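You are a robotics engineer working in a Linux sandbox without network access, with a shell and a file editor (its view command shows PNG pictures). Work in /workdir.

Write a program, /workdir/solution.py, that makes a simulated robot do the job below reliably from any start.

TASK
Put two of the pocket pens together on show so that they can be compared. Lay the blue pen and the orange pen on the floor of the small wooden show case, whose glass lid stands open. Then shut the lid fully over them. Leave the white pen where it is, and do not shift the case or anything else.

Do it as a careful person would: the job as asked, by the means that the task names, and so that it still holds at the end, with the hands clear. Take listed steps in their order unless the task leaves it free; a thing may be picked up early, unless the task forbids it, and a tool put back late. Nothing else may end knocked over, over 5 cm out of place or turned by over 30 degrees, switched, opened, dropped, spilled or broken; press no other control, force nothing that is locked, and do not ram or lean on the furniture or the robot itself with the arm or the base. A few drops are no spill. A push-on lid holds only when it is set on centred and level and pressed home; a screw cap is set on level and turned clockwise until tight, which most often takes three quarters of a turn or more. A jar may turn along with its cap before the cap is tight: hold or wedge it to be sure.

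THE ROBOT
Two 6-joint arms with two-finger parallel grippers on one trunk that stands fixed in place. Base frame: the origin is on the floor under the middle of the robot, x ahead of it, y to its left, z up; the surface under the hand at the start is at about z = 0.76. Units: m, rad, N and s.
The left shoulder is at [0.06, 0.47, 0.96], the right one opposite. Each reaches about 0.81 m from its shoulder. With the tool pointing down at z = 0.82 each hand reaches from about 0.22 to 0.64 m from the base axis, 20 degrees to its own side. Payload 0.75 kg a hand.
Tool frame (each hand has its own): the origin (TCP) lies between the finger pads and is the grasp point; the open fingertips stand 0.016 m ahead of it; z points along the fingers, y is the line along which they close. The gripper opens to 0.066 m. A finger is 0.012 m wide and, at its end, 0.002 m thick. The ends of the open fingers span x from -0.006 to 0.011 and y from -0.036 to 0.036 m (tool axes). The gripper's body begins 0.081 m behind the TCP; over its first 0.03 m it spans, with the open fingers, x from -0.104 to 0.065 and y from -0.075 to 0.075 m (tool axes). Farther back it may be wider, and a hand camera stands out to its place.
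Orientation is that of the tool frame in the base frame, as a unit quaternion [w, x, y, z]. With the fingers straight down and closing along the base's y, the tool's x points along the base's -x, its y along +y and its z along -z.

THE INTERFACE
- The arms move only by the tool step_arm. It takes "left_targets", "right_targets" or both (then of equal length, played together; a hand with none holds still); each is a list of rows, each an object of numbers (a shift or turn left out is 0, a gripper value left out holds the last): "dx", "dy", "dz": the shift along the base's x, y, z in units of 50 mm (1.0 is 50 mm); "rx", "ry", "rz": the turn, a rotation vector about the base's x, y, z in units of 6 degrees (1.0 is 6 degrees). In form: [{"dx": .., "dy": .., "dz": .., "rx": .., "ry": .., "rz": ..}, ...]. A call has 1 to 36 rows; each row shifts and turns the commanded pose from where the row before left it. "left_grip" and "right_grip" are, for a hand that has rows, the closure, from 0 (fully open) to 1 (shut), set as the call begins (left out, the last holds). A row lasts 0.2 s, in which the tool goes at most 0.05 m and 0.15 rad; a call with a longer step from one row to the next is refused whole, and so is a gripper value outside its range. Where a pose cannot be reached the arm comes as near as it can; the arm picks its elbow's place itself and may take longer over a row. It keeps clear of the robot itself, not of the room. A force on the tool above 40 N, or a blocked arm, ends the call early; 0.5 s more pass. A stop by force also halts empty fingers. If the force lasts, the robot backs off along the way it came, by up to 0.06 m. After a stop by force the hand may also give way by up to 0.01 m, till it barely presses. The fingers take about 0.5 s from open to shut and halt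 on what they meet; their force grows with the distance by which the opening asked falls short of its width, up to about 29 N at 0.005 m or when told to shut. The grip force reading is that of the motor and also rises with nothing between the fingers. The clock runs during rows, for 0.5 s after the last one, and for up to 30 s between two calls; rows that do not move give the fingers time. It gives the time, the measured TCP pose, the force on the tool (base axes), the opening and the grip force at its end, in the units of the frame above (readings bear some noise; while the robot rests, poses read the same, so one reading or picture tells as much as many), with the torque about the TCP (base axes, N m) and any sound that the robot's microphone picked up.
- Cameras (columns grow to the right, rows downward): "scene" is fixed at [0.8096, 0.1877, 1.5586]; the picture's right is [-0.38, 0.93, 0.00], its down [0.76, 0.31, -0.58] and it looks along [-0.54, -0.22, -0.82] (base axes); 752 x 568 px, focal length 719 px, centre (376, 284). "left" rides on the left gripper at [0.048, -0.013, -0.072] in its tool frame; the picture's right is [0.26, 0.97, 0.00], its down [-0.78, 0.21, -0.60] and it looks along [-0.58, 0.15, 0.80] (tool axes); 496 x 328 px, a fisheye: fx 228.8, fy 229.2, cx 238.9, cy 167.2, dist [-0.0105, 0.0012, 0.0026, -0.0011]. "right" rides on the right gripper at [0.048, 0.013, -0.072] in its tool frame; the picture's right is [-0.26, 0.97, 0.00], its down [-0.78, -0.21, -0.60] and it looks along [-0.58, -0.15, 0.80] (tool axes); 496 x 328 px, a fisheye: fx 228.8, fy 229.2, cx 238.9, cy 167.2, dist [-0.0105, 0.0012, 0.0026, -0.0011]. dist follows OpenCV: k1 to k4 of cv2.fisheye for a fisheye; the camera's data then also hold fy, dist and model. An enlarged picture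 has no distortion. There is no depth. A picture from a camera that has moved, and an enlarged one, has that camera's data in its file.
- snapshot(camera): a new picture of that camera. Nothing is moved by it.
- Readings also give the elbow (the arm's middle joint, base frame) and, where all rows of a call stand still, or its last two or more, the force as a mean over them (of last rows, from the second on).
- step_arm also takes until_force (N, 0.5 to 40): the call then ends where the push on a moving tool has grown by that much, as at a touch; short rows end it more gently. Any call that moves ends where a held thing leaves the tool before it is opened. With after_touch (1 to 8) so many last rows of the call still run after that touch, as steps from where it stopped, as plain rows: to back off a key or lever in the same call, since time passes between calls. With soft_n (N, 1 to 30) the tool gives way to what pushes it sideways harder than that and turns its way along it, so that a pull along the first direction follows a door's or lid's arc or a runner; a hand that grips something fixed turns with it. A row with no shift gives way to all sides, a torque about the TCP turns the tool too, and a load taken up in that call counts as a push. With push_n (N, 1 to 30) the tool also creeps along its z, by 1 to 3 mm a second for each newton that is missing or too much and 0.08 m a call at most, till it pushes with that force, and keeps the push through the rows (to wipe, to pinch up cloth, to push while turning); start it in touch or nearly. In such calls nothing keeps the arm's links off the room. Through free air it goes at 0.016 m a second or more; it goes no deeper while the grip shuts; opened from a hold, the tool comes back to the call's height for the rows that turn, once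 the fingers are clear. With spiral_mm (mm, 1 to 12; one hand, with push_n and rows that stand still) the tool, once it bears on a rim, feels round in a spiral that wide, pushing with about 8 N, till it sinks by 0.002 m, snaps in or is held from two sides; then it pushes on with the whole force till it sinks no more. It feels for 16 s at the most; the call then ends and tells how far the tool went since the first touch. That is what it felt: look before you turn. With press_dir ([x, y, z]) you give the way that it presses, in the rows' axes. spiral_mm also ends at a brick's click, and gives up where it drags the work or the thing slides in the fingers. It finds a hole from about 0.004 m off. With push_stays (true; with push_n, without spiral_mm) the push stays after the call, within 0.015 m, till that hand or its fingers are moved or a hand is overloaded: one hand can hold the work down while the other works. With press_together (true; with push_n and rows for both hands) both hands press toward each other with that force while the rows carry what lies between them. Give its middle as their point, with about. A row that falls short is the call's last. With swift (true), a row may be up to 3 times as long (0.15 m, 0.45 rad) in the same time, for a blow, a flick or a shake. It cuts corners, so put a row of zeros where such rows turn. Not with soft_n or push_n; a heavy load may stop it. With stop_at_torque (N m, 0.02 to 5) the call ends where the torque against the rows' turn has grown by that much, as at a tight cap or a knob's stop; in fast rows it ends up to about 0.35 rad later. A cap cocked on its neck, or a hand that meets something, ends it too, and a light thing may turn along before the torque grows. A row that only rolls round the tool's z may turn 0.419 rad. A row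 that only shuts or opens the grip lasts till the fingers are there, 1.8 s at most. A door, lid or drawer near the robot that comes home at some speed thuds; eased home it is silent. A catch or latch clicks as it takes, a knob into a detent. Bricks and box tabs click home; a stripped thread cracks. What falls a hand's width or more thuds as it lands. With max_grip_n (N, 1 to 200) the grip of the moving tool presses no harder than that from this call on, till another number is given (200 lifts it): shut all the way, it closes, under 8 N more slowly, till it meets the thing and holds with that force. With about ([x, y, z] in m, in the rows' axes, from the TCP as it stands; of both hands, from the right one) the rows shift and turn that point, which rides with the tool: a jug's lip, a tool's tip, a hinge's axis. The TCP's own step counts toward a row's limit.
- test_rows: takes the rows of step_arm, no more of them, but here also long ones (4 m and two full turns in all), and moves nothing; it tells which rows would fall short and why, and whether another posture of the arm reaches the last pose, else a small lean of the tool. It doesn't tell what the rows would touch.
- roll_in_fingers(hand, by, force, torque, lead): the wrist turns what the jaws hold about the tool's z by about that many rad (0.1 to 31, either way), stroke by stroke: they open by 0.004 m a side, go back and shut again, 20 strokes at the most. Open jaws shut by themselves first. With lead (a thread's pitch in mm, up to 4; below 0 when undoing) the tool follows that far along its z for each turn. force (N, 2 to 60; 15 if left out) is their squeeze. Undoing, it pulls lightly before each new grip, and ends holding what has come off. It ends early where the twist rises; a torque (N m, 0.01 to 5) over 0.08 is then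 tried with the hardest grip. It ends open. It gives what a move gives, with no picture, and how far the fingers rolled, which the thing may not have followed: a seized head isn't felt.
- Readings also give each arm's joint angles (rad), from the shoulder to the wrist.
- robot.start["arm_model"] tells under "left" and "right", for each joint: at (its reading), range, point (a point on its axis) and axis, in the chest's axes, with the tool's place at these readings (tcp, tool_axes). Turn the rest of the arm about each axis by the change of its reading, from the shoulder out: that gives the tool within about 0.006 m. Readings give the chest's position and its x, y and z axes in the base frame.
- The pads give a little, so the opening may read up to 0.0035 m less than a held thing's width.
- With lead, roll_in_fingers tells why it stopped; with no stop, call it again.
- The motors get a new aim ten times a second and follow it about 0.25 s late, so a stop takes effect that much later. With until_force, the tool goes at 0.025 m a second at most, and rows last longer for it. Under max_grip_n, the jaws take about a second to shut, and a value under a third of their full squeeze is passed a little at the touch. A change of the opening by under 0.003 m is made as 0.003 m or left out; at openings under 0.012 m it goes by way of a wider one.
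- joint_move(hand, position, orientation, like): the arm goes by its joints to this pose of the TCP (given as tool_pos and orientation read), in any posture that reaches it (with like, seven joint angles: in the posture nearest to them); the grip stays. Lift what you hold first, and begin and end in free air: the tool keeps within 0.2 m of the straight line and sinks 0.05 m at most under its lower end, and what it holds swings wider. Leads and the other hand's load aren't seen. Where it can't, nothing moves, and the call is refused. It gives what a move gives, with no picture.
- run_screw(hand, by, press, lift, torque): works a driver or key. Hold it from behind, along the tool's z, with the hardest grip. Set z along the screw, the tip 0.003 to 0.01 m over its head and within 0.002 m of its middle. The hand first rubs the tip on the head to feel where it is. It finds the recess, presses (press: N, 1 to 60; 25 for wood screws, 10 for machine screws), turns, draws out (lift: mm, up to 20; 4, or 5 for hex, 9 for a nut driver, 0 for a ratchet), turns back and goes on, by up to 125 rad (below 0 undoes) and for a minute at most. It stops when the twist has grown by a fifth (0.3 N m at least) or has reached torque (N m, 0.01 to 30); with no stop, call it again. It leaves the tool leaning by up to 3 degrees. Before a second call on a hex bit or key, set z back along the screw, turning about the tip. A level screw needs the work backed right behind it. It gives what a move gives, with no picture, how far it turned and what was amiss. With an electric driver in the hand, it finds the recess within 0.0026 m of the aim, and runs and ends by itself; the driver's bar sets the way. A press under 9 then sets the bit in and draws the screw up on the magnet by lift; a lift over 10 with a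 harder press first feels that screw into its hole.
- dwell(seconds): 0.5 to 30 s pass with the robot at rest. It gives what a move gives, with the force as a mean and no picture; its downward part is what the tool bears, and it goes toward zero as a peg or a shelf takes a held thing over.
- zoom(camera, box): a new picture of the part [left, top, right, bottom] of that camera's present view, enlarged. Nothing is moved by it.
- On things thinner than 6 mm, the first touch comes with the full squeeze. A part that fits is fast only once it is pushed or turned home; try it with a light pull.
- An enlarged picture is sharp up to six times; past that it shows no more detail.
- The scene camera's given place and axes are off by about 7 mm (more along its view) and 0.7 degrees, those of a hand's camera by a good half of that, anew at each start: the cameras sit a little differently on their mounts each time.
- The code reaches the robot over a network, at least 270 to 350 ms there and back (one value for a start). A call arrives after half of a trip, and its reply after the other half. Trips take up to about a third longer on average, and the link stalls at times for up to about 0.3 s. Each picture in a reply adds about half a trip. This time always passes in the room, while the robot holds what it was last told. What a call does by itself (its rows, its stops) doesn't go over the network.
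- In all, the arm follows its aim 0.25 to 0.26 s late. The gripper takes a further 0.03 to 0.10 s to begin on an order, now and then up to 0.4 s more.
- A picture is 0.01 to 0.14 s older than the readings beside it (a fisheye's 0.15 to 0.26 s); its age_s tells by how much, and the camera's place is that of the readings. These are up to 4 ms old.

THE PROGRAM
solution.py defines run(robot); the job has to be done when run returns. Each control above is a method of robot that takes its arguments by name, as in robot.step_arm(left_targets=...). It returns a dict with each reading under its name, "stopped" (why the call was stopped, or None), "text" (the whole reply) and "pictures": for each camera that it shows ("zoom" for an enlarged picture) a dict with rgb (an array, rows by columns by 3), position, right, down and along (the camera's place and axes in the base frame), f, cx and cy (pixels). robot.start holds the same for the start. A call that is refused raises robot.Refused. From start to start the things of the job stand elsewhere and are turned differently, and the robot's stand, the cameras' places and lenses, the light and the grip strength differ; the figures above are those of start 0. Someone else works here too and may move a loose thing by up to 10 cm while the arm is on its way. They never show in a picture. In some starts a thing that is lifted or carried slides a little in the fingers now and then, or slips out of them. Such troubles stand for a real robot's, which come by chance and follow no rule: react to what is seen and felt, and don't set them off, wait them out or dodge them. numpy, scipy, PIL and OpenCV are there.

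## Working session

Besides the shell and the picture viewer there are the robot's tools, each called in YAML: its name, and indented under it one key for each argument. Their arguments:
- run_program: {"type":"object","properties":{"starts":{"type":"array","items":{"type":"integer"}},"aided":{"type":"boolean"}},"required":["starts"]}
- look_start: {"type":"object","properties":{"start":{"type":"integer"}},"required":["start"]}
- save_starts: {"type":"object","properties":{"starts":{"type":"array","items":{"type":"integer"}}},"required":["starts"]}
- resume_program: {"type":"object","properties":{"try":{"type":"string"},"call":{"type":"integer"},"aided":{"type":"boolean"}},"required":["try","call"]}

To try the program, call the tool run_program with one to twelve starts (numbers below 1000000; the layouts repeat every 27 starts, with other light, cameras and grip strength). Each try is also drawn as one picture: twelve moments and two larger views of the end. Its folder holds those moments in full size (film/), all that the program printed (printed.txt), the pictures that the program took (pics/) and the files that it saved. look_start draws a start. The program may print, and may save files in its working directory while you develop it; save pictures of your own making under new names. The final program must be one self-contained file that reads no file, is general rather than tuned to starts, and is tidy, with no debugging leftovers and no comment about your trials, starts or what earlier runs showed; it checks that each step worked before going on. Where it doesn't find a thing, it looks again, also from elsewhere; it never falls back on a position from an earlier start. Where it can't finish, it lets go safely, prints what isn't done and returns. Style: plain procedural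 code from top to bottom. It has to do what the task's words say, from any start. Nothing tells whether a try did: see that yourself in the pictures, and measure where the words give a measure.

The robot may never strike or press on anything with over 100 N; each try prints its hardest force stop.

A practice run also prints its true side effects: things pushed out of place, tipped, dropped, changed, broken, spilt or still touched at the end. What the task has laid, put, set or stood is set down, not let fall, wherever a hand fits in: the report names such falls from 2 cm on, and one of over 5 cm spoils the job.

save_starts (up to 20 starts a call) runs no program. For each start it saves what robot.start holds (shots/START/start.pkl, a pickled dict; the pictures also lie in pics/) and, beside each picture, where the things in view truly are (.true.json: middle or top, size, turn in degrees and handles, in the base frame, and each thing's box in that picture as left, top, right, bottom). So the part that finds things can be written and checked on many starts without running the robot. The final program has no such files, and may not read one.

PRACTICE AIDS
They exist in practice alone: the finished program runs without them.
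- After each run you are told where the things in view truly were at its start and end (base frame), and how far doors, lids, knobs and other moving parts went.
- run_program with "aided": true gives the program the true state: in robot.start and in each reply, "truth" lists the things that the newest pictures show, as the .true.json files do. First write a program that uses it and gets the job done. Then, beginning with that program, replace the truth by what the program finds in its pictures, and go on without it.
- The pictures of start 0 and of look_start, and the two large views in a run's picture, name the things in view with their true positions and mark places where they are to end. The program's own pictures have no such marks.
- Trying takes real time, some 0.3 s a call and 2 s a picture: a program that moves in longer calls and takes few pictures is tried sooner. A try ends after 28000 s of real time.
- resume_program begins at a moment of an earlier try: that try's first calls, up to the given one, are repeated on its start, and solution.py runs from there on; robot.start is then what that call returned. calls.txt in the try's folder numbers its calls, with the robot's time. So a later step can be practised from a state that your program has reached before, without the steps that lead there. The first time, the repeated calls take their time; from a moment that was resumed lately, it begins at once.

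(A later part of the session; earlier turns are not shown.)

run_program:
  starts: [142,143,144,145,146,147,148,149,150]

```text
start 142: the program ran to its end; ended at 162 s after 90 calls; force stops 0; side effects: none; picture: runs/029_start142/film.png
truly, at the start (base frame, m): blue slider pen middle [0.485, 0.169, 0.765], turned 156.0 degrees; show case floor top [0.48, -0.024, 0.766], turned -90.0 degrees; orange slider pen middle [0.512, -0.212, 0.765], turned 120.0 degrees; show case lid middle [0.551, -0.024, 0.843], turned to 100.0 degrees (shut 0.0, open 100.0); orange pen thumb slider middle [0.507, -0.203, 0.772], slid to 0.0 (shut 0.0, open 0.008); blue pen thumb slider middle [0.475, 0.173, 0.772], slid to 0.0 (shut 0.0, open 0.008); white slider pen middle [0.478, 0.216, 0.765], turned 0.0 degrees; white pen thumb slider middle [0.488, 0.216, 0.772], slid to 0.0 (shut 0.0, open 0.008); show case middle [0.48, -0.024, 0.773], turned -90.0 degrees
truly, at the end (base frame, m): blue slider pen middle [0.461, -0.023, 0.771], turned 89.0 degrees; show case floor top [0.479, -0.024, 0.766], turned -90.0 degrees; orange slider pen middle [0.498, -0.026, 0.771], turned 90.0 degrees; show case lid middle [0.478, -0.024, 0.79], turned to -0.0 degrees (shut 0.0, open 100.0); white slider pen middle [0.478, 0.216, 0.765], turned 0.0 degrees; white pen thumb slider middle [0.488, 0.216, 0.772], slid to 0.0 (shut 0.0, open 0.008); scale power key middle [0.68, 0.284, 0.777], slid to -0.0 (shut 0.0, open 0.002); tare key middle [0.676, 0.216, 0.777], slid to -0.0 (shut 0.0, open 0.002); steel carabiner middle [0.669, -0.529, 0.767], turned -82.0 degrees; blue pen thumb slider middle [0.461, -0.013, 0.778], slid to 0.0 (shut 0.0, open 0.008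); show case middle [0.479, -0.024, 0.773], turned -90.0 degrees
truly, parts that move: show case lid turns from 0 (shut) to 100 (open) degrees: 100 at the start, -0 to 100 on the way, -0 at the end; orange pen thumb slider slides from 0 (shut) to 8 (open) mm: 0 at the start, 0 to 0 on the way, 0 at the end; blue pen thumb slider slides from 0 (shut) to 8 (open) mm: 0 at the start, 0 to 0 on the way, 0 at the end; white pen thumb slider slides from 0 (shut) to 8 (open) mm: 0 at the start, 0 to 0 on the way, 0 at the end; tare key slides from 0 (shut) to 2 (open) mm: -0 at the start, -0 to -0 on the way, -0 at the end; scale power key slides from 0 (shut) to 2 (open) mm: -0 at the start, -0 to -0 on the way, -0 at the end; lifting lever turns from 0 (shut) to 38 (open) degrees: -0 at the start, -0 to -0 on the way, -0 at the end; gauge plunger slides from 0 (shut) to 30 (open) mm: -0 at the start, -0 to -0 on the way, -0 at the end
Both pens lie in the case and its lid is shut.

start 143: the program ran to its end; ended at 178 s after 106 calls; force stops 0; side effects: none; picture: runs/029_start143/film.png
truly, at the start (base frame, m): blue slider pen middle [0.272, 0.156, 0.765], turned 32.0 degrees; show case floor top [0.33, -0.03, 0.766], turned -90.0 degrees; orange slider pen middle [0.386, -0.181, 0.765], turned 27.0 degrees; show case lid middle [0.401, -0.03, 0.843], turned to 100.0 degrees (shut 0.0, open 100.0); orange pen thumb slider middle [0.395, -0.176, 0.772], slid to 0.0 (shut 0.0, open 0.008); blue pen thumb slider middle [0.281, 0.161, 0.772], slid to 0.0 (shut 0.0, open 0.008); white pen thumb slider middle [0.338, 0.21, 0.772], slid to 0.0 (shut 0.0, open 0.008); white slider pen middle [0.328, 0.21, 0.765], turned 0.0 degrees; show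 case middle [0.33, -0.03, 0.773], turned -90.0 degrees; tare key middle [0.526, 0.166, 0.777], slid to -0.0 (shut 0.0, open 0.002); scale power key middle [0.53, 0.234, 0.777], slid to -0.0 (shut 0.0, open 0.002); pocket scale middle [0.572, 0.198, 0.769], turned -93.0 degrees; striped linen tea towel middle [0.691, -0.2, 0.761], its own corners [[0.481, 0.105, 0.761], [0.484, -0.495, 0.761], [0.906, -0.499, 0.761], [0.904, 0.101, 0.762]], 100% lying open; check weight middle [0.595, 0.29, 0.772], turned -90.0 degrees
truly, at the end (base frame, m): blue slider pen middle [0.311, -0.025, 0.771], turned 90.0 degrees; show case floor top [0.329, -0.03, 0.766], turned -90.0 degrees; orange slider pen middle [0.36, -0.029, 0.771], turned 89.0 degrees; show case lid middle [0.329, -0.03, 0.79], turned to -0.0 degrees (shut 0.0, open 100.0); white pen thumb slider middle [0.338, 0.21, 0.772], slid to 0.0 (shut 0.0, open 0.008); white slider pen middle [0.328, 0.21, 0.765], turned 0.0 degrees; scale power key middle [0.53, 0.234, 0.777], slid to -0.0 (shut 0.0, open 0.002); tare key middle [0.526, 0.166, 0.777], slid to -0.0 (shut 0.0, open 0.002); check weight middle [0.595, 0.29, 0.772], turned -90.0 degrees; steel carabiner middle [0.519, -0.579, 0.767], turned -82.0 degrees; pocket scale middle [0.572, 0.198, 0.769], turned -93.0 degrees; capsule cap middle [0.52, -0.647, 0.802], turned -90.0 degrees; pill capsule middle [0.52, -0.647, 0.782], turned -90.0 degrees; show case middle [0.329, -0.03, 0.773], turned -90.0 degrees; orange pen thumb slider middle [0.36, -0.019, 0.778], slid to 0.0 (shut 0.0, open 0.008); blue pen thumb slider middle [0.311, -0.015, 0.778], slid to 0.0 (shut 0.0, open 0.008)
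truly, parts that move: show case lid turns from 0 (shut) to 100 (open) degrees: 100 at the start, -0 to 100 on the way, -0 at the end; orange pen thumb slider slides from 0 (shut) to 8 (open) mm: 0 at the start, 0 to 0 on the way, 0 at the end; blue pen thumb slider slides from 0 (shut) to 8 (open) mm: 0 at the start, 0 to 0 on the way, 0 at the end; white pen thumb slider slides from 0 (shut) to 8 (open) mm: 0 at the start, 0 to 0 on the way, 0 at the end; tare key slides from 0 (shut) to 2 (open) mm: -0 at the start, -0 to -0 on the way, -0 at the end; scale power key slides from 0 (shut) to 2 (open) mm: -0 at the start, -0 to -0 on the way, -0 at the end; carabiner gate turns from 0 (shut) to 32 (open) degrees: -0 at the start, -0 to -0 on the way, -0 at the end; caliper slider slides from 0 (shut) to 150 (open) mm: -0 at the start, -0 to -0 on the way, -0 at the end
Both pens lie in the case and its lid is shut.

start 144: the program ran to its end; ended at 176 s after 95 calls; force stops 0; side effects: none; picture: runs/029_start144/film.png
truly, at the start (base frame, m): blue slider pen middle [0.36, 0.206, 0.765], turned -68.0 degrees; show case floor top [0.38, 0.066, 0.766], turned -90.0 degrees; orange slider pen middle [0.353, -0.148, 0.765], turned 49.0 degrees; show case lid middle [0.451, 0.066, 0.843], turned to 100.0 degrees (shut 0.0, open 100.0); orange pen thumb slider middle [0.359, -0.14, 0.772], slid to 0.0 (shut 0.0, open 0.008); show case middle [0.38, 0.066, 0.773], turned -90.0 degrees; blue pen thumb slider middle [0.364, 0.196, 0.772], slid to 0.0 (shut 0.0, open 0.008); white pen thumb slider middle [0.388, 0.306, 0.772], slid to 0.0 (shut 0.0, open 0.008); white slider pen middle [0.378, 0.306, 0.765], turned 0.0 degrees; carabiner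 gate middle [0.556, -0.23, 0.767], turned to -0.0 degrees (shut 0.0, open 32.0); steel carabiner middle [0.569, -0.229, 0.767], turned -82.0 degrees; capsule cap middle [0.57, -0.297, 0.802], turned -90.0 degrees; pill capsule middle [0.57, -0.297, 0.782], turned -90.0 degrees; felt tray middle [0.615, -0.282, 0.768], turned -90.0 degrees; yellow fob light middle [0.567, -0.339, 0.768], turned -29.0 degrees
truly, at the end (base frame, m): blue slider pen middle [0.361, 0.07, 0.771], turned -90.0 degrees; show case floor top [0.38, 0.066, 0.766], turned -90.0 degrees; orange slider pen middle [0.401, 0.075, 0.771], turned 92.0 degrees; show case lid middle [0.379, 0.066, 0.79], turned to -0.0 degrees (shut 0.0, open 100.0); white pen thumb slider middle [0.388, 0.306, 0.772], slid to 0.0 (shut 0.0, open 0.008); white slider pen middle [0.378, 0.306, 0.765], turned 0.0 degrees; capsule cap middle [0.57, -0.297, 0.802], turned -90.0 degrees; pill capsule middle [0.57, -0.297, 0.782], turned -90.0 degrees; yellow fob light middle [0.567, -0.339, 0.768], turned -29.0 degrees; steel carabiner middle [0.569, -0.229, 0.767], turned -82.0 degrees; orange pen thumb slider middle [0.4, 0.085, 0.778], slid to 0.0 (shut 0.0, open 0.008); felt tray middle [0.615, -0.282, 0.768], turned -90.0 degrees; test pad middle [0.612, -0.468, 0.764], turned -93.0 degrees; brass whistle middle [0.64, -0.35, 0.769], turned -6.0 degrees; blue pen thumb slider middle [0.366, 0.06, 0.775], slid to 0.0 (shut 0.0, open 0.008); show case middle [0.38, 0.066, 0.773], turned -90.0 degrees
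truly, parts that move: show case lid turns from 0 (shut) to 100 (open) degrees: 100 at the start, -0 to 100 on the way, -0 at the end; orange pen thumb slider slides from 0 (shut) to 8 (open) mm: 0 at the start, 0 to 0 on the way, 0 at the end; blue pen thumb slider slides from 0 (shut) to 8 (open) mm: 0 at the start, 0 to 0 on the way, 0 at the end; white pen thumb slider slides from 0 (shut) to 8 (open) mm: 0 at the start, 0 to 0 on the way, 0 at the end; carabiner gate turns from 0 (shut) to 32 (open) degrees: -0 at the start, -0 to -0 on the way, -0 at the end; tare key slides from 0 (shut) to 2 (open) mm: -0 at the start, -0 to -0 on the way, -0 at the end; fob light button slides from 0 (shut) to 2 (open) mm: -0 at the start, -0 to -0 on the way, -0 at the end
Both pens lie in the case and its lid is shut.

start 145: the program ran to its end; ended at 162 s after 93 calls; force stops 0; side effects: none; picture: runs/029_start145/film.png
truly, at the start (base frame, m): blue slider pen middle [0.313, 0.161, 0.765], turned -10.0 degrees; show case floor top [0.38, 0.024, 0.766], turned -90.0 degrees; orange slider pen middle [0.473, -0.147, 0.765], turned -57.0 degrees; show case lid middle [0.451, 0.024, 0.843], turned to 100.0 degrees (shut 0.0, open 100.0); blue pen thumb slider middle [0.323, 0.16, 0.772], slid to 0.0 (shut 0.0, open 0.008); white pen thumb slider middle [0.388, 0.264, 0.772], slid to 0.0 (shut 0.0, open 0.008); white slider pen middle [0.378, 0.264, 0.765], turned 0.0 degrees; show case middle [0.38, 0.024, 0.773], turned -90.0 degrees; tare key middle [0.576, 0.216, 0.777], slid to -0.0 (shut 0.0, open 0.002); orange pen thumb slider middle [0.479, -0.156, 0.772], slid to 0.0 (shut 0.0, open 0.008); scale power key middle [0.58, 0.284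, 0.777], slid to -0.0 (shut 0.0, open 0.002); pocket scale middle [0.622, 0.248, 0.769], turned -93.0 degrees; check weight middle [0.645, 0.34, 0.772], turned -90.0 degrees
truly, at the end (base frame, m): blue slider pen middle [0.365, 0.031, 0.771], turned -90.0 degrees; show case floor top [0.38, 0.024, 0.766], turned -90.0 degrees; orange slider pen middle [0.398, 0.031, 0.771], turned -89.0 degrees; show case lid middle [0.379, 0.024, 0.79], turned to -0.0 degrees (shut 0.0, open 100.0); white pen thumb slider middle [0.388, 0.264, 0.772], slid to 0.0 (shut 0.0, open 0.008); white slider pen middle [0.378, 0.264, 0.765], turned 0.0 degrees; scale power key middle [0.58, 0.284, 0.777], slid to -0.0 (shut 0.0, open 0.002); tare key middle [0.576, 0.216, 0.777], slid to -0.0 (shut 0.0, open 0.002); steel carabiner middle [0.569, -0.529, 0.767], turned -82.0 degrees; digital caliper middle [0.582, 0.491, 0.763], turned -88.0 degrees; capsule cap middle [0.57, -0.597, 0.802], turned -90.0 degrees; check weight middle [0.645, 0.34, 0.772], turned -90.0 degrees; pill capsule middle [0.57, -0.597, 0.782], turned -90.0 degrees; pocket scale middle [0.622, 0.248, 0.769], turned -93.0 degrees; blue pen thumb slider middle [0.371, 0.02, 0.775], slid to 0.0 (shut 0.0, open 0.008); show case middle [0.38, 0.024, 0.773], turned -90.0 degrees
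truly, parts that move: show case lid turns from 0 (shut) to 100 (open) degrees: 100 at the start, -0 to 100 on the way, -0 at the end; blue pen thumb slider slides from 0 (shut) to 8 (open) mm: 0 at the start, 0 to 0 on the way, 0 at the end; white pen thumb slider slides from 0 (shut) to 8 (open) mm: 0 at the start, 0 to 0 on the way, 0 at the end; tare key slides from 0 (shut) to 2 (open) mm: -0 at the start, -0 to -0 on the way, -0 at the end; orange pen thumb slider slides from 0 (shut) to 8 (open) mm: 0 at the start, 0 to 0.1 on the way, 0 at the end; scale power key slides from 0 (shut) to 2 (open) mm: -0 at the start, -0 to -0 on the way, -0 at the end; caliper slider slides from 0 (shut) to 150 (open) mm: -0 at the start, -0 to -0 on the way, -0 at the end; lifting lever turns from 0 (shut) to 38 (open) degrees: -0 at the start, -0 to -0 on the way, -0 at the end
Both pens lie in the case and its lid is shut.

start 146: the program ran to its end; ended at 179 s after 101 calls; force stops 0; side effects: none; picture: runs/029_start146/film.png
truly, at the start (base frame, m): blue slider pen middle [0.483, 0.212, 0.765], turned 79.0 degrees; show case floor top [0.43, 0.066, 0.766], turned -90.0 degrees; orange slider pen middle [0.406, -0.14, 0.765], turned -101.0 degrees; show case lid middle [0.501, 0.066, 0.843], turned to 100.0 degrees (shut 0.0, open 100.0); orange pen thumb slider middle [0.404, -0.15, 0.772], slid to 0.0 (shut 0.0, open 0.008); white pen thumb slider middle [0.438, 0.306, 0.772], slid to 0.0 (shut 0.0, open 0.008); white slider pen middle [0.428, 0.306, 0.765], turned 0.0 degrees; blue pen thumb slider middle [0.485, 0.222, 0.772], slid to 0.0 (shut 0.0, open 0.008); show case middle [0.43, 0.066, 0.773], turned -90.0 degrees;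 pocket scale middle [0.672, 0.398, 0.769], turned -93.0 degrees
truly, at the end (base frame, m): blue slider pen middle [0.412, 0.067, 0.771], turned 90.0 degrees; show case floor top [0.43, 0.066, 0.766], turned -90.0 degrees; orange slider pen middle [0.449, 0.066, 0.771], turned -91.0 degrees; show case lid middle [0.429, 0.066, 0.79], turned to -0.0 degrees (shut 0.0, open 100.0); white pen thumb slider middle [0.438, 0.306, 0.772], slid to 0.0 (shut 0.0, open 0.008); white slider pen middle [0.428, 0.306, 0.765], turned 0.0 degrees; capsule cap middle [0.62, -0.447, 0.802], turned -90.0 degrees; blue pen thumb slider middle [0.412, 0.077, 0.778], slid to 0.0 (shut 0.0, open 0.008); pill capsule middle [0.62, -0.447, 0.782], turned -90.0 degrees; steel carabiner middle [0.619, -0.379, 0.767], turned -82.0 degrees; show case middle [0.43, 0.066, 0.773], turned -90.0 degrees; yellow fob light middle [0.617, -0.489, 0.768], turned -29.0 degrees; orange pen thumb slider middle [0.449, 0.055, 0.778], slid to 0.0 (shut 0.0, open 0.008); felt tray middle [0.665, -0.432, 0.768], turned -90.0 degrees
truly, parts that move: show case lid turns from 0 (shut) to 100 (open) degrees: 100 at the start, -0 to 100 on the way, -0 at the end; orange pen thumb slider slides from 0 (shut) to 8 (open) mm: 0 at the start, 0 to 0 on the way, 0 at the end; white pen thumb slider slides from 0 (shut) to 8 (open) mm: 0 at the start, 0 to 0 on the way, 0 at the end; blue pen thumb slider slides from 0 (shut) to 8 (open) mm: 0 at the start, 0 to 0 on the way, 0 at the end; carabiner gate turns from 0 (shut) to 32 (open) degrees: -0 at the start, -0 to -0 on the way, -0 at the end; gauge power key slides from 0 (shut) to 2 (open) mm: -0 at the start, -0 to -0 on the way, -0 at the end; tare key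 slides from 0 (shut) to 2 (open) mm: -0 at the start, -0 to -0 on the way, -0 at the end
Both pens lie in the case and its lid is shut.

start 147: the program ran to its end; ended at 179 s after 95 calls; force stops 0; side effects: none; picture: runs/029_start147/film.png
truly, at the start (base frame, m): blue slider pen middle [0.482, 0.216, 0.765], turned -129.0 degrees; show case floor top [0.445, 0.05, 0.766], turned -90.0 degrees; orange slider pen middle [0.358, -0.158, 0.765], turned -54.0 degrees; show case lid middle [0.516, 0.05, 0.843], turned to 100.0 degrees (shut 0.0, open 100.0); orange pen thumb slider middle [0.364, -0.167, 0.772], slid to 0.0 (shut 0.0, open 0.008); show case middle [0.445, 0.05, 0.773], turned -90.0 degrees; blue pen thumb slider middle [0.476, 0.208, 0.772], slid to 0.0 (shut 0.0, open 0.008); white pen thumb slider middle [0.453, 0.29, 0.772], slid to 0.0 (shut 0.0, open 0.008); white slider pen middle [0.443, 0.29, 0.765], turned 0.0 degrees
truly, at the end (base frame, m): blue slider pen middle [0.427, 0.053, 0.771], turned -91.0 degrees; show case floor top [0.449, 0.049, 0.766], turned -90.0 degrees; orange slider pen middle [0.469, 0.052, 0.771], turned -88.0 degrees; show case lid middle [0.448, 0.049, 0.79], turned to -0.0 degrees (shut 0.0, open 100.0); white slider pen middle [0.443, 0.29, 0.765], turned 0.0 degrees; white pen thumb slider middle [0.453, 0.29, 0.772], slid to 0.0 (shut 0.0, open 0.008); capsule cap middle [0.57, -0.397, 0.802], turned -90.0 degrees; pill capsule middle [0.57, -0.397, 0.782], turned -90.0 degrees; carabiner gate middle [0.556, -0.33, 0.767], turned to -0.0 degrees (shut 0.0, open 32.0); steel carabiner middle [0.569, -0.329, 0.767], turned -82.0 degrees; yellow fob light middle [0.567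, -0.439, 0.768], turned -29.0 degrees; felt tray middle [0.615, -0.382, 0.768], turned -90.0 degrees; blue pen thumb slider middle [0.427, 0.042, 0.778], slid to 0.0 (shut 0.0, open 0.008); pocket scale middle [0.622, 0.448, 0.769], turned -93.0 degrees; brass whistle middle [0.64, -0.449, 0.769], turned -6.0 degrees; show case middle [0.449, 0.049, 0.773], turned -90.0 degrees
truly, parts that move: show case lid turns from 0 (shut) to 100 (open) degrees: 100 at the start, -0 to 100 on the way, -0 at the end; orange pen thumb slider slides from 0 (shut) to 8 (open) mm: 0 at the start, 0 to 0 on the way, 0 at the end; blue pen thumb slider slides from 0 (shut) to 8 (open) mm: 0 at the start, 0 to 0 on the way, 0 at the end; white pen thumb slider slides from 0 (shut) to 8 (open) mm: 0 at the start, 0 to 0 on the way, 0 at the end; carabiner gate turns from 0 (shut) to 32 (open) degrees: -0 at the start, -0 to -0 on the way, -0 at the end
Both pens lie in the case and its lid is shut.

start 148: the program ran to its end; ended at 309 s after 166 calls; force stops 0; side effects: none; picture: runs/029_start148/film.png
truly, at the start (base frame, m): blue slider pen middle [0.512, 0.129, 0.765], turned -44.0 degrees; show case floor top [0.48, -0.048, 0.766], turned -90.0 degrees; orange slider pen middle [0.42, -0.185, 0.765], turned -125.0 degrees; show case lid middle [0.551, -0.048, 0.843], turned to 100.0 degrees (shut 0.0, open 100.0); orange pen thumb slider middle [0.414, -0.194, 0.772], slid to 0.0 (shut 0.0, open 0.008); white slider pen middle [0.478, 0.192, 0.765], turned 0.0 degrees; white pen thumb slider middle [0.488, 0.192, 0.772], slid to 0.0 (shut 0.0, open 0.008); blue pen thumb slider middle [0.519, 0.122, 0.772], slid to 0.0 (shut 0.0, open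 0.008); show case middle [0.48, -0.048, 0.773], turned -90.0 degrees; tare key middle [0.676, 0.216, 0.777], slid to -0.0 (shut 0.0, open 0.002)
truly, at the end (base frame, m): blue slider pen middle [0.524, -0.041, 0.772], turned -88.0 degrees; show case floor top [0.484, -0.045, 0.766], turned -89.0 degrees; orange slider pen middle [0.478, -0.047, 0.772], turned -88.0 degrees; show case lid middle [0.484, -0.045, 0.79], turned to -0.0 degrees (shut 0.0, open 100.0); white slider pen middle [0.478, 0.192, 0.765], turned 0.0 degrees; white pen thumb slider middle [0.488, 0.192, 0.772], slid to 0.0 (shut 0.0, open 0.008); show case middle [0.484, -0.045, 0.773], turned -89.0 degrees
truly, parts that move: show case lid turns from 0 (shut) to 100 (open) degrees: 100 at the start, -0 to 100 on the way, -0 at the end; orange pen thumb slider slides from 0 (shut) to 8 (open) mm: 0 at the start, 0 to 0.2 on the way, 0 at the end; white pen thumb slider slides from 0 (shut) to 8 (open) mm: 0 at the start, 0 to 0 on the way, 0 at the end; blue pen thumb slider slides from 0 (shut) to 8 (open) mm: 0 at the start, 0 to 0 on the way, 0 at the end; tare key slides from 0 (shut) to 2 (open) mm: -0 at the start, -0 to -0 on the way, -0 at the end; scale power key slides from 0 (shut) to 2 (open) mm: -0 at the start, -0 to -0 on the way, -0 at the end; gauge plunger slides from 0 (shut) to 30 (open) mm: -0 at the start, -0 to -0 on the way, -0 at the end; lifting lever turns from 0 (shut) to 38 (open) degrees: -0 at the start, -0 to -0 on the way, -0 at the end
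Trying again: the right arm was stopped: stopped in row 11 (right hand): the held thing left the tool; the commanded pose is now the measured one
Both pens lie in the case and its lid is shut.

start 149: the program ran to its end; ended at 179 s after 95 calls; force stops 0; side effects: none; picture: runs/029_start149/film.png
truly, at the start (base frame, m): blue slider pen middle [0.33, 0.184, 0.765], turned 160.0 degrees; show case floor top [0.434, 0.05, 0.766], turned -90.0 degrees; orange slider pen middle [0.314, -0.095, 0.765], turned -5.0 degrees; show case lid middle [0.505, 0.05, 0.843], turned to 100.0 degrees (shut 0.0, open 100.0); blue pen thumb slider middle [0.32, 0.188, 0.772], slid to 0.0 (shut 0.0, open 0.008); orange pen thumb slider middle [0.324, -0.096, 0.772], slid to 0.0 (shut 0.0, open 0.008); white slider pen middle [0.432, 0.29, 0.765], turned 0.0 degrees; show case middle [0.434, 0.05, 0.773], turned -90.0 degrees
truly, at the end (base frame, m): blue slider pen middle [0.42, 0.052, 0.771], turned 90.0 degrees; show case floor top [0.434, 0.05, 0.766], turned -90.0 degrees; orange slider pen middle [0.466, 0.043, 0.772], turned 90.0 degrees; show case lid middle [0.433, 0.05, 0.79], turned to -0.0 degrees (shut 0.0, open 100.0); capsule cap middle [0.57, -0.397, 0.802], turned -90.0 degrees; pill capsule middle [0.57, -0.397, 0.782], turned -90.0 degrees; steel carabiner middle [0.569, -0.329, 0.767], turned -82.0 degrees; yellow fob light middle [0.567, -0.439, 0.768], turned -29.0 degrees; felt tray middle [0.615, -0.382, 0.768], turned -90.0 degrees; blue pen thumb slider middle [0.426, 0.063, 0.775], slid to 0.0 (shut 0.0, open 0.008); brass whistle middle [0.64, -0.45, 0.769], turned -6.0 degrees; show case middle [0.434, 0.05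, 0.773], turned -90.0 degrees; test pad middle [0.612, -0.568, 0.764], turned -93.0 degrees
truly, parts that move: show case lid turns from 0 (shut) to 100 (open) degrees: 100 at the start, -0 to 100 on the way, -0 at the end; blue pen thumb slider slides from 0 (shut) to 8 (open) mm: 0 at the start, 0 to 0 on the way, 0 at the end; orange pen thumb slider slides from 0 (shut) to 8 (open) mm: 0 at the start, 0 to 0 on the way, 0 at the end; tare key slides from 0 (shut) to 2 (open) mm: -0 at the start, -0 to -0 on the way, -0 at the end; scale power key slides from 0 (shut) to 2 (open) mm: -0 at the start, -0 to -0 on the way, -0 at the end
Both pens lie in the case and its lid is shut.

start 150: the program ran to its end; ended at 167 s after 92 calls; force stops 0; side effects: none; picture: runs/029_start150/film.png
truly, at the start (base frame, m): blue slider pen middle [0.312, 0.1, 0.765], turned -173.0 degrees; show case floor top [0.38, -0.069, 0.766], turned -90.0 degrees; orange slider pen middle [0.426, -0.246, 0.765], turned -121.0 degrees; show case lid middle [0.451, -0.069, 0.843], turned to 100.0 degrees (shut 0.0, open 100.0); blue pen thumb slider middle [0.302, 0.099, 0.772], slid to 0.0 (shut 0.0, open 0.008); show case middle [0.38, -0.069, 0.773], turned -90.0 degrees; white slider pen middle [0.378, 0.171, 0.765], turned 0.0 degrees; orange pen thumb slider middle [0.421, -0.255, 0.772], slid to 0.0 (shut 0.0, open 0.008); tare key middle [0.576, 0.116, 0.777], slid to -0.0 (shut 0.0, open 0.002); scale power key middle [0.58, 0.184, 0.777], slid to -0.0 (shut 0.0, open 0.002)
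truly, at the end (base frame, m): blue slider pen middle [0.361, -0.062, 0.771], turned -90.0 degrees; show case floor top [0.38, -0.069, 0.766], turned -90.0 degrees; orange slider pen middle [0.4, -0.068, 0.771], turned -90.0 degrees; show case lid middle [0.379, -0.069, 0.79], turned to -0.0 degrees (shut 0.0, open 100.0); white slider pen middle [0.378, 0.171, 0.765], turned 0.0 degrees; digital caliper middle [0.582, 0.391, 0.763], turned -88.0 degrees; caliper slider middle [0.589, 0.465, 0.767], slid to -0.0 (shut 0.0, open 0.15); blue pen thumb slider middle [0.361, -0.072, 0.778], slid to 0.0 (shut 0.0, open 0.008); orange pen thumb slider middle [0.4, -0.078, 0.778], slid to 0.0 (shut 0.0, open 0.008); scale power key middle [0.58, 0.184, 0.777], slid to -0.0 (shut 0.0, open 0.002); show case middle [0.38, -0.069, 0.773], turned -90.0 degrees; steel setting block middle [0.658, 0.315, 0.765], turned -78.0 degrees; check weight middle [0.645, 0.24, 0.772], turned -90.0 degrees; brass token middle [0.672, 0.395, 0.762], turned -90.0 degrees; tare key middle [0.576, 0.116, 0.777], slid to -0.0 (shut 0.0, open 0.002); pocket scale middle [0.622, 0.148, 0.769], turned -93.0 degrees
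truly, parts that move: show case lid turns from 0 (shut) to 100 (open) degrees: 100 at the start, -0 to 100 on the way, -0 at the end; blue pen thumb slider slides from 0 (shut) to 8 (open) mm: 0 at the start, 0 to 0 on the way, 0 at the end; orange pen thumb slider slides from 0 (shut) to 8 (open) mm: 0 at the start, 0 to 0 on the way, 0 at the end; tare key slides from 0 (shut) to 2 (open) mm: -0 at the start, -0 to -0 on the way, -0 at the end; scale power key slides from 0 (shut) to 2 (open) mm: -0 at the start, -0 to -0 on the way, -0 at the end; white pen thumb slider slides from 0 (shut) to 8 (open) mm: 0 at the start, 0 to 0 on the way, 0 at the end; caliper slider slides from 0 (shut) to 150 (open) mm: -0 at the start, -0 to -0 on the way, -0 at the end; lifting lever turns from 0 (shut) to 38 (open) degrees: -0 at the start, -0 to -0 on the way, -0 at the end
Both pens lie in the case and its lid is shut.
```

```bash
cd /workdir && diff solution.py /tmp/clean_v4.py && echo same && wc -l solution.py && ls runs | tail -5
```

```text
same
1188 solution.py
029_start146
029_start147
029_start148
029_start149
029_start150
```

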